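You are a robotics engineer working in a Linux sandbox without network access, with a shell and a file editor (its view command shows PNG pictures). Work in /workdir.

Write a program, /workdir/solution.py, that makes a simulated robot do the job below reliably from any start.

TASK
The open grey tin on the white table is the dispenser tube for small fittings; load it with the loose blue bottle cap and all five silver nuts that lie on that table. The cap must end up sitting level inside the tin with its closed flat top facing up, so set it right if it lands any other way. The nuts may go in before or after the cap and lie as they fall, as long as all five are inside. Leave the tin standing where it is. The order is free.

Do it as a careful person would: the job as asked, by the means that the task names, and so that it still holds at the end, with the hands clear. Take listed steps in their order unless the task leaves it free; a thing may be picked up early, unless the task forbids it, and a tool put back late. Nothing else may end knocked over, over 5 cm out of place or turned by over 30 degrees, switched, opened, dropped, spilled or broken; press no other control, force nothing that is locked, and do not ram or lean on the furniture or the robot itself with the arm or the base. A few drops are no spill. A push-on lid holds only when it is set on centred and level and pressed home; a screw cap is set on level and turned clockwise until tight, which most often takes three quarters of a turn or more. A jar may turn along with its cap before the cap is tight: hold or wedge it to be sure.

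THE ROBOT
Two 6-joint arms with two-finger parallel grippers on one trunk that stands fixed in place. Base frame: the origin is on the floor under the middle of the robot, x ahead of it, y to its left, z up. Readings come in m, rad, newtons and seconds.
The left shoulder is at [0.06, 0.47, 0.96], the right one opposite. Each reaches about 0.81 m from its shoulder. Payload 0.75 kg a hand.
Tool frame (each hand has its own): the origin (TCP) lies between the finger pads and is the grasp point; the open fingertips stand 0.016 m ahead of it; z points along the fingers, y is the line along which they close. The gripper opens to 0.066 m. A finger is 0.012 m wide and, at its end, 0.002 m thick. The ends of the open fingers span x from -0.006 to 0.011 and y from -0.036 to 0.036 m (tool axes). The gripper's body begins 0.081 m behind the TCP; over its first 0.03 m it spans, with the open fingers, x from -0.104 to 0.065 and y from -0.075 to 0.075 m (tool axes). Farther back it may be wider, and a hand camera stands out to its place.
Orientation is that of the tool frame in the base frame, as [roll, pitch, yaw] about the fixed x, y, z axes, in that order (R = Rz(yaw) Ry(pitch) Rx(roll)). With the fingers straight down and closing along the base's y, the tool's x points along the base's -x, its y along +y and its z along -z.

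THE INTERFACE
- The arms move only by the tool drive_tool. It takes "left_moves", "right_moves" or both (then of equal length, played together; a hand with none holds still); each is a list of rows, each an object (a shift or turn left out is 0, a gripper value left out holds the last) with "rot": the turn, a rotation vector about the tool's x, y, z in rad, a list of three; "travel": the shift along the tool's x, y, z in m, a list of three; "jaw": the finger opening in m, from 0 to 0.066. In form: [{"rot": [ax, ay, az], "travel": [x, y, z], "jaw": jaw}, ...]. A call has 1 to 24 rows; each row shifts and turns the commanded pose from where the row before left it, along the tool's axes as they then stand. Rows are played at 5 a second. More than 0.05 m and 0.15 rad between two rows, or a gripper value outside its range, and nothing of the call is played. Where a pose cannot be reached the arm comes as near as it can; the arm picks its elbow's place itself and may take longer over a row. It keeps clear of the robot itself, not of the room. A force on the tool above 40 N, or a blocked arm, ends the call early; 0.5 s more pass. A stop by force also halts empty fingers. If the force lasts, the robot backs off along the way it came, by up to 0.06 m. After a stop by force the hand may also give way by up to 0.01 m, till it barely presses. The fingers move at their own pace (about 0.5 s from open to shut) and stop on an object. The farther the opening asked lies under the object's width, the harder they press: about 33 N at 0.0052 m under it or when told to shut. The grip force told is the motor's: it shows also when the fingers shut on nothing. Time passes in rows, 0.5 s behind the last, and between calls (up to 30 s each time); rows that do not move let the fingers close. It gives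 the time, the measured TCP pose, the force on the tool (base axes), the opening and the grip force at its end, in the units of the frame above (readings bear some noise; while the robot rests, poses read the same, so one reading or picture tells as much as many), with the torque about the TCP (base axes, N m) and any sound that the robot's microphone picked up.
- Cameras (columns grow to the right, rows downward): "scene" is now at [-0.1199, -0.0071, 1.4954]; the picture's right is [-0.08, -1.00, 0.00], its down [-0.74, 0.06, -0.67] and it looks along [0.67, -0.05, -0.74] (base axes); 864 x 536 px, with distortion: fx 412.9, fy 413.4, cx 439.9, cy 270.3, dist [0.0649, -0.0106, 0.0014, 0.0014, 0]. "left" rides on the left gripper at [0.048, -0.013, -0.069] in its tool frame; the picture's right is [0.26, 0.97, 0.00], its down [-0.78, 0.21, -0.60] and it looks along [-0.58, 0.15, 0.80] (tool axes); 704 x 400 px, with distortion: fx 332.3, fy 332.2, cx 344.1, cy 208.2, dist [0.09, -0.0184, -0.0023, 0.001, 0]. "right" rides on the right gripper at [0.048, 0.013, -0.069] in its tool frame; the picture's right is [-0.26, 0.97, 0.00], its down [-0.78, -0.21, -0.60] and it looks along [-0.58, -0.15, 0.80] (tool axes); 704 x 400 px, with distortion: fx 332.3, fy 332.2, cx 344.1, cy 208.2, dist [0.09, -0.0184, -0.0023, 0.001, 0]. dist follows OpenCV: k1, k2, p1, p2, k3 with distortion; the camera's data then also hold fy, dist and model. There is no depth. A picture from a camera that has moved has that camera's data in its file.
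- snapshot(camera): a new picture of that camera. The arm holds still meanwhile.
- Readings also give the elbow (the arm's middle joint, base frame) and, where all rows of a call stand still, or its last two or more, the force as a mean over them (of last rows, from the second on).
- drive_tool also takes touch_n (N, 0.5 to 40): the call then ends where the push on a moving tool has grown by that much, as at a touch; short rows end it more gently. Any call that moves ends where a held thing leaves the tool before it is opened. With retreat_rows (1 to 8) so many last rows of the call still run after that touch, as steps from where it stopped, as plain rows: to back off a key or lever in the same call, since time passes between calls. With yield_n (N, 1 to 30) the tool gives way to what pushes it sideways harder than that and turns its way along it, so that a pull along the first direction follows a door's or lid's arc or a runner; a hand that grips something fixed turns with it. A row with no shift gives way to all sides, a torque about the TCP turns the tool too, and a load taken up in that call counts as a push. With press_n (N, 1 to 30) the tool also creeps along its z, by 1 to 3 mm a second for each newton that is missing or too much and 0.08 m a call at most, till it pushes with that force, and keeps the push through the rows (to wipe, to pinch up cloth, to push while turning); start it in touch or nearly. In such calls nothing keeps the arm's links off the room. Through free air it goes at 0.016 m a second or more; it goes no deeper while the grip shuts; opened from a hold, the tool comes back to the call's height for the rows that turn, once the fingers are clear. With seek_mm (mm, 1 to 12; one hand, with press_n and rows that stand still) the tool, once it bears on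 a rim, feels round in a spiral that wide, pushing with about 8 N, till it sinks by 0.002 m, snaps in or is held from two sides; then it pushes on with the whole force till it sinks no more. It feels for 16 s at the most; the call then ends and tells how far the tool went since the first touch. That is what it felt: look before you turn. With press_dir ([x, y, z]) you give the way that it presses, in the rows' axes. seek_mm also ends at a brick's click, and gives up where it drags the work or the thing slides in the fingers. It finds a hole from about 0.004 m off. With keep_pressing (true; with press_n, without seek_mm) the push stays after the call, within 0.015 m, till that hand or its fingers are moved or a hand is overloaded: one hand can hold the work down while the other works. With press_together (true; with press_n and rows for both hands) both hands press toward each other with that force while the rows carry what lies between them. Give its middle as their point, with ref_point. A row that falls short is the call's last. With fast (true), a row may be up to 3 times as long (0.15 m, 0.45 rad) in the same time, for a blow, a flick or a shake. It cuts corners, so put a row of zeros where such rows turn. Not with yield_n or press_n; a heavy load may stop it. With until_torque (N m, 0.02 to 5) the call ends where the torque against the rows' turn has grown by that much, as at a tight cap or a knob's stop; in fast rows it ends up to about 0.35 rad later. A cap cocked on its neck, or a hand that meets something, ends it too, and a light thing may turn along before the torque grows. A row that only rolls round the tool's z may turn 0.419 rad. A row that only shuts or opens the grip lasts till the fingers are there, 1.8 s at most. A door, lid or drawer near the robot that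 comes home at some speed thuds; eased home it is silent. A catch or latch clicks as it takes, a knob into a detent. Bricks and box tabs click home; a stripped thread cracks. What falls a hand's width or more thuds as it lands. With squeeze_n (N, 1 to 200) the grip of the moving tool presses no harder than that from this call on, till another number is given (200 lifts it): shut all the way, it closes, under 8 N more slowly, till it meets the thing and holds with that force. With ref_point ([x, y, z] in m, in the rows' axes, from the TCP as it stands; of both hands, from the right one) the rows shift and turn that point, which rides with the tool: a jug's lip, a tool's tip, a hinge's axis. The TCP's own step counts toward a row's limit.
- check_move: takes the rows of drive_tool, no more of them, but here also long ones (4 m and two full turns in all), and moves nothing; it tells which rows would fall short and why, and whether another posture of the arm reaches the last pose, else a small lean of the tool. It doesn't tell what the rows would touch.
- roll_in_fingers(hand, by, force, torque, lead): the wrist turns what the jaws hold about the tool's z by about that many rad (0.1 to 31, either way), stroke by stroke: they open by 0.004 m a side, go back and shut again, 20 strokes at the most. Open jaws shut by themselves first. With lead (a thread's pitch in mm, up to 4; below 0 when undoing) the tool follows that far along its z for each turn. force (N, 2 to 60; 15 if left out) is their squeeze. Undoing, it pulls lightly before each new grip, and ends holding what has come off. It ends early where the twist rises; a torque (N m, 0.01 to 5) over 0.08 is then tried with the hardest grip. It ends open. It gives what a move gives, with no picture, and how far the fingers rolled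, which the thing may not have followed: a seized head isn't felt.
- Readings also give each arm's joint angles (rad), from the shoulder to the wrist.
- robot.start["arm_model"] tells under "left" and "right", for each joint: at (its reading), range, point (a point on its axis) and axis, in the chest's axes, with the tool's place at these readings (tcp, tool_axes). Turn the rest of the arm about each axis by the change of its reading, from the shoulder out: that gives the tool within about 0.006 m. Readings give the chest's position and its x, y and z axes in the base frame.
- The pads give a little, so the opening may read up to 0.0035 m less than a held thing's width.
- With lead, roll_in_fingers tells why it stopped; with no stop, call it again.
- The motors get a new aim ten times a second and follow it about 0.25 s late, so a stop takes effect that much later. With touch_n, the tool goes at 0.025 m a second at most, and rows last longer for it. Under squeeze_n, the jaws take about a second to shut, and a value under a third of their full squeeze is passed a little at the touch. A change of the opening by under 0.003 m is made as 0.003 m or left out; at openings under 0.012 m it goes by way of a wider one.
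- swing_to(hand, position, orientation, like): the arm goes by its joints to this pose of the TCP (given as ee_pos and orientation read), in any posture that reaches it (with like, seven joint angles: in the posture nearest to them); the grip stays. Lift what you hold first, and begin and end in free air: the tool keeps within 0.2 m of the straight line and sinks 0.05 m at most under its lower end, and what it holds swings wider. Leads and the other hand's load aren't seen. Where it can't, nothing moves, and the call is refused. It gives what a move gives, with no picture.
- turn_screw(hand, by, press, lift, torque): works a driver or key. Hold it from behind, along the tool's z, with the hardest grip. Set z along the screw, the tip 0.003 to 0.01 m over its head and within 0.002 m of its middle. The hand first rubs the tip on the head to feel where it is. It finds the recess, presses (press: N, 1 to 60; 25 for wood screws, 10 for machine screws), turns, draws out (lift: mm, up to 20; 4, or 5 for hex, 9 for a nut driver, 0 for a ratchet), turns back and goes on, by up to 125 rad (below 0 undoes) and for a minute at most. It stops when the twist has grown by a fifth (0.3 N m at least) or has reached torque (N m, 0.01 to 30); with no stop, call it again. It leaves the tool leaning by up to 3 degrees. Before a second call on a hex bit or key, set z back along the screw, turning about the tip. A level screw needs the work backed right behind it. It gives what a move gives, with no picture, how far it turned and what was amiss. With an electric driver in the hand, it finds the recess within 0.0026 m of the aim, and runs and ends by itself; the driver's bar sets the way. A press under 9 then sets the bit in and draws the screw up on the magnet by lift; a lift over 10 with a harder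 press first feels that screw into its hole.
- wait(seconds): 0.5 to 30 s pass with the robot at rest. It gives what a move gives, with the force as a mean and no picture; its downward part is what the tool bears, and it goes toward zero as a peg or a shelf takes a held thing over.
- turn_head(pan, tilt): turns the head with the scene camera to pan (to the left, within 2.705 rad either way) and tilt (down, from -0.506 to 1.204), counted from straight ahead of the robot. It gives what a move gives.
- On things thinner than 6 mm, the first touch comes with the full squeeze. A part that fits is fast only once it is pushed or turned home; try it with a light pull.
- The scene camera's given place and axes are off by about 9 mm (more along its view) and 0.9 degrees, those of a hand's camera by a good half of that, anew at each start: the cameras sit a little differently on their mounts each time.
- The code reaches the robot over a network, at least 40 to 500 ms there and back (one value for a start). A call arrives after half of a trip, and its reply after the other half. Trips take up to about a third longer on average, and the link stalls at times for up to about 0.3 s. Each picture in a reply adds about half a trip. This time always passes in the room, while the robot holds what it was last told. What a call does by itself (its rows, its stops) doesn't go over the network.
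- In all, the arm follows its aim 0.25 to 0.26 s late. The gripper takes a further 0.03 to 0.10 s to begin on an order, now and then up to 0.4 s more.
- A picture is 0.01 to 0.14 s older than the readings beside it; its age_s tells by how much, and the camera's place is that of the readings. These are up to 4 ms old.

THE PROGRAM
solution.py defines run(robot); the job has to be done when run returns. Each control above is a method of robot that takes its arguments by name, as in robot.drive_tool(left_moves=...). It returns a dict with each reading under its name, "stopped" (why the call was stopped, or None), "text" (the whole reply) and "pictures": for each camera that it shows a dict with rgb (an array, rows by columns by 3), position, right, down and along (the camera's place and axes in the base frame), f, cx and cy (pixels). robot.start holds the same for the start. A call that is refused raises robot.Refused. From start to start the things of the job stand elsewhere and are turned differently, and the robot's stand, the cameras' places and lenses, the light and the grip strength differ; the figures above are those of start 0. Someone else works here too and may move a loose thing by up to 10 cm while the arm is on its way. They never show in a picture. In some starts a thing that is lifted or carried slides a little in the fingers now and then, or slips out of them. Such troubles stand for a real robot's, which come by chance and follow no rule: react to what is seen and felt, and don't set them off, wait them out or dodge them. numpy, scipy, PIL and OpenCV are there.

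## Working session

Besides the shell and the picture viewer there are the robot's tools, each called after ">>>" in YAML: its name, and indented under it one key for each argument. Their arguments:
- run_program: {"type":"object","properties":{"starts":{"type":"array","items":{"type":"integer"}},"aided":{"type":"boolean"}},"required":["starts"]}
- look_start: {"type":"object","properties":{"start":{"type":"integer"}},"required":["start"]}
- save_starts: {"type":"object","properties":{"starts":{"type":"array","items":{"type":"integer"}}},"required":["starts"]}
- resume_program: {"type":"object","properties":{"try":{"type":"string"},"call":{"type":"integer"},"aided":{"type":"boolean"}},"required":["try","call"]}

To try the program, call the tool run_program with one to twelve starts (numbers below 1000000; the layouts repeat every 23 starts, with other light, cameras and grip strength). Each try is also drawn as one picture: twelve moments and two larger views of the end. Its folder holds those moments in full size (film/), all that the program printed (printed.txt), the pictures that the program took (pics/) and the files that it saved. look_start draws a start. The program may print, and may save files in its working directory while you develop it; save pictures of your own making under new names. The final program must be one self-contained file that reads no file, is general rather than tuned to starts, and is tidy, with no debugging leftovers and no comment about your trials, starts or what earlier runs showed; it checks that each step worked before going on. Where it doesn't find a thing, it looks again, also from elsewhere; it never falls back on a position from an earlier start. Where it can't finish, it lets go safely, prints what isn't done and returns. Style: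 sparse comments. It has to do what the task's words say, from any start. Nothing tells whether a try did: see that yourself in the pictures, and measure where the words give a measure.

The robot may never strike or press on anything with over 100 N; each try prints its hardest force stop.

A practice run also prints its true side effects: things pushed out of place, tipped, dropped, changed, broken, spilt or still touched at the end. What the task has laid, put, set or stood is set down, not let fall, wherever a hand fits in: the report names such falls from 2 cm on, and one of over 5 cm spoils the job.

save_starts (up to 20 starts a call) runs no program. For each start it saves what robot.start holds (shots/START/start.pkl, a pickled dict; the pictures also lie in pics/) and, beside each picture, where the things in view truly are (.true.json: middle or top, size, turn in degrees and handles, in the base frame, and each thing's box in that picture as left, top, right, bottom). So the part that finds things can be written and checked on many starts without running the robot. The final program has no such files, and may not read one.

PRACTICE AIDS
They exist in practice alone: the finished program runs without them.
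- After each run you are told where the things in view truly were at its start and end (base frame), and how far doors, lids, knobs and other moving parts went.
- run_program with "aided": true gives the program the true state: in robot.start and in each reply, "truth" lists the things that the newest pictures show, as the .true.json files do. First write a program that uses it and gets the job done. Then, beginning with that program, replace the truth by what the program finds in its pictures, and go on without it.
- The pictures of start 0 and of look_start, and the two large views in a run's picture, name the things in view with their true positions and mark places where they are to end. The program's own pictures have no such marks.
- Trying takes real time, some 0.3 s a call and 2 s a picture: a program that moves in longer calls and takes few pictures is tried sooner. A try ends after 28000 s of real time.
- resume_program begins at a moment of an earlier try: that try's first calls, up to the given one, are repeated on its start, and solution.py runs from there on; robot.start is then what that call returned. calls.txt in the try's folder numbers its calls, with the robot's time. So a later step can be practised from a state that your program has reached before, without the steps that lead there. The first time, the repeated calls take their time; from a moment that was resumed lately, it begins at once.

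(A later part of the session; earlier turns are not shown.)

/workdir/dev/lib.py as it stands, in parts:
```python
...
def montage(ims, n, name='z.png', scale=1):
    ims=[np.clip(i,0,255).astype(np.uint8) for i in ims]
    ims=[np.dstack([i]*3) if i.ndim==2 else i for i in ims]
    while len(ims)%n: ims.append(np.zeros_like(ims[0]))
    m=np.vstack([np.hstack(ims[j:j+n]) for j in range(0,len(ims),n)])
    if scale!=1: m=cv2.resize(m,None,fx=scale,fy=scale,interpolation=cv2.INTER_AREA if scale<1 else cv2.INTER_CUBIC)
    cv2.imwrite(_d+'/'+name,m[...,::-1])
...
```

View /workdir/dev/chk_238.png

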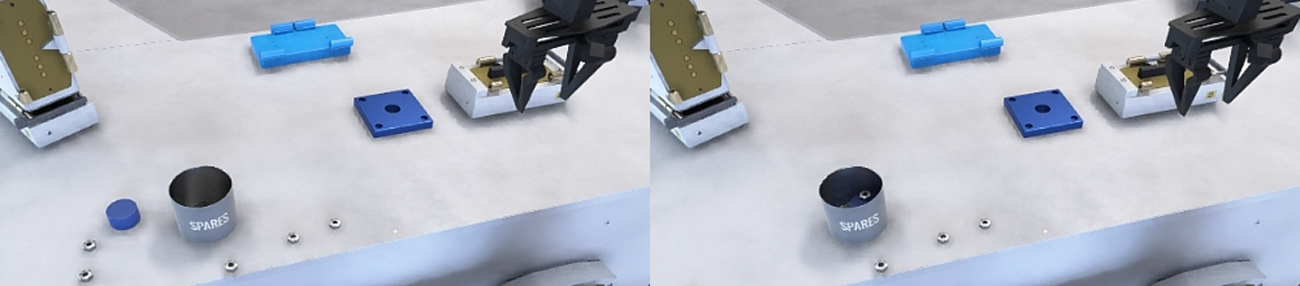

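```bash
cd /workdir/dev; python - <<'EOF'
from lib import *
from PIL import Image
im=lambda n:np.array(Image.open(f'/workdir/runs/019_start238/pics/{n}.png').convert('RGB'))
montage([im('002_scene')[60:460,0:704],im('085_scene')[60:460,0:704],im('079_left'),im('082_left')],2,'chk_238.png',0.95)
EOF
```

```text
(no output)
```

View /workdir/dev/chk_238.png

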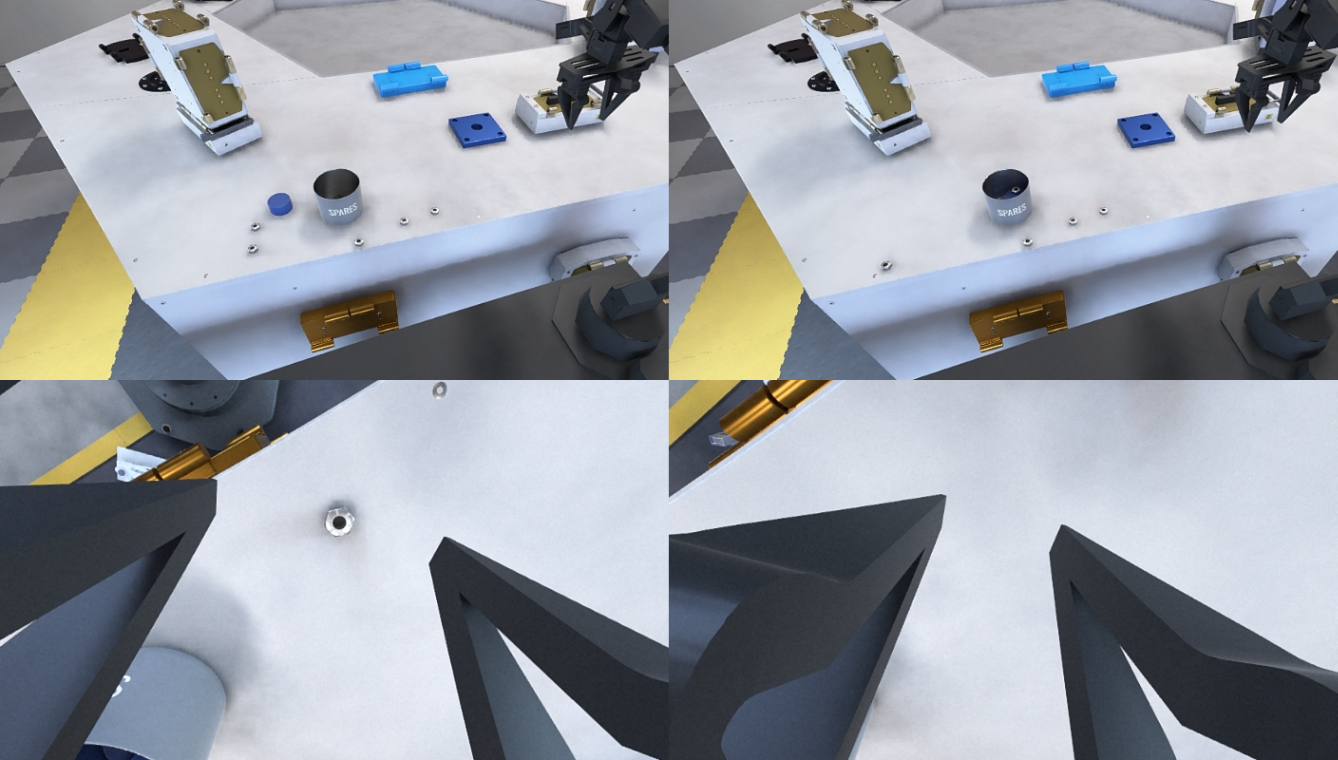

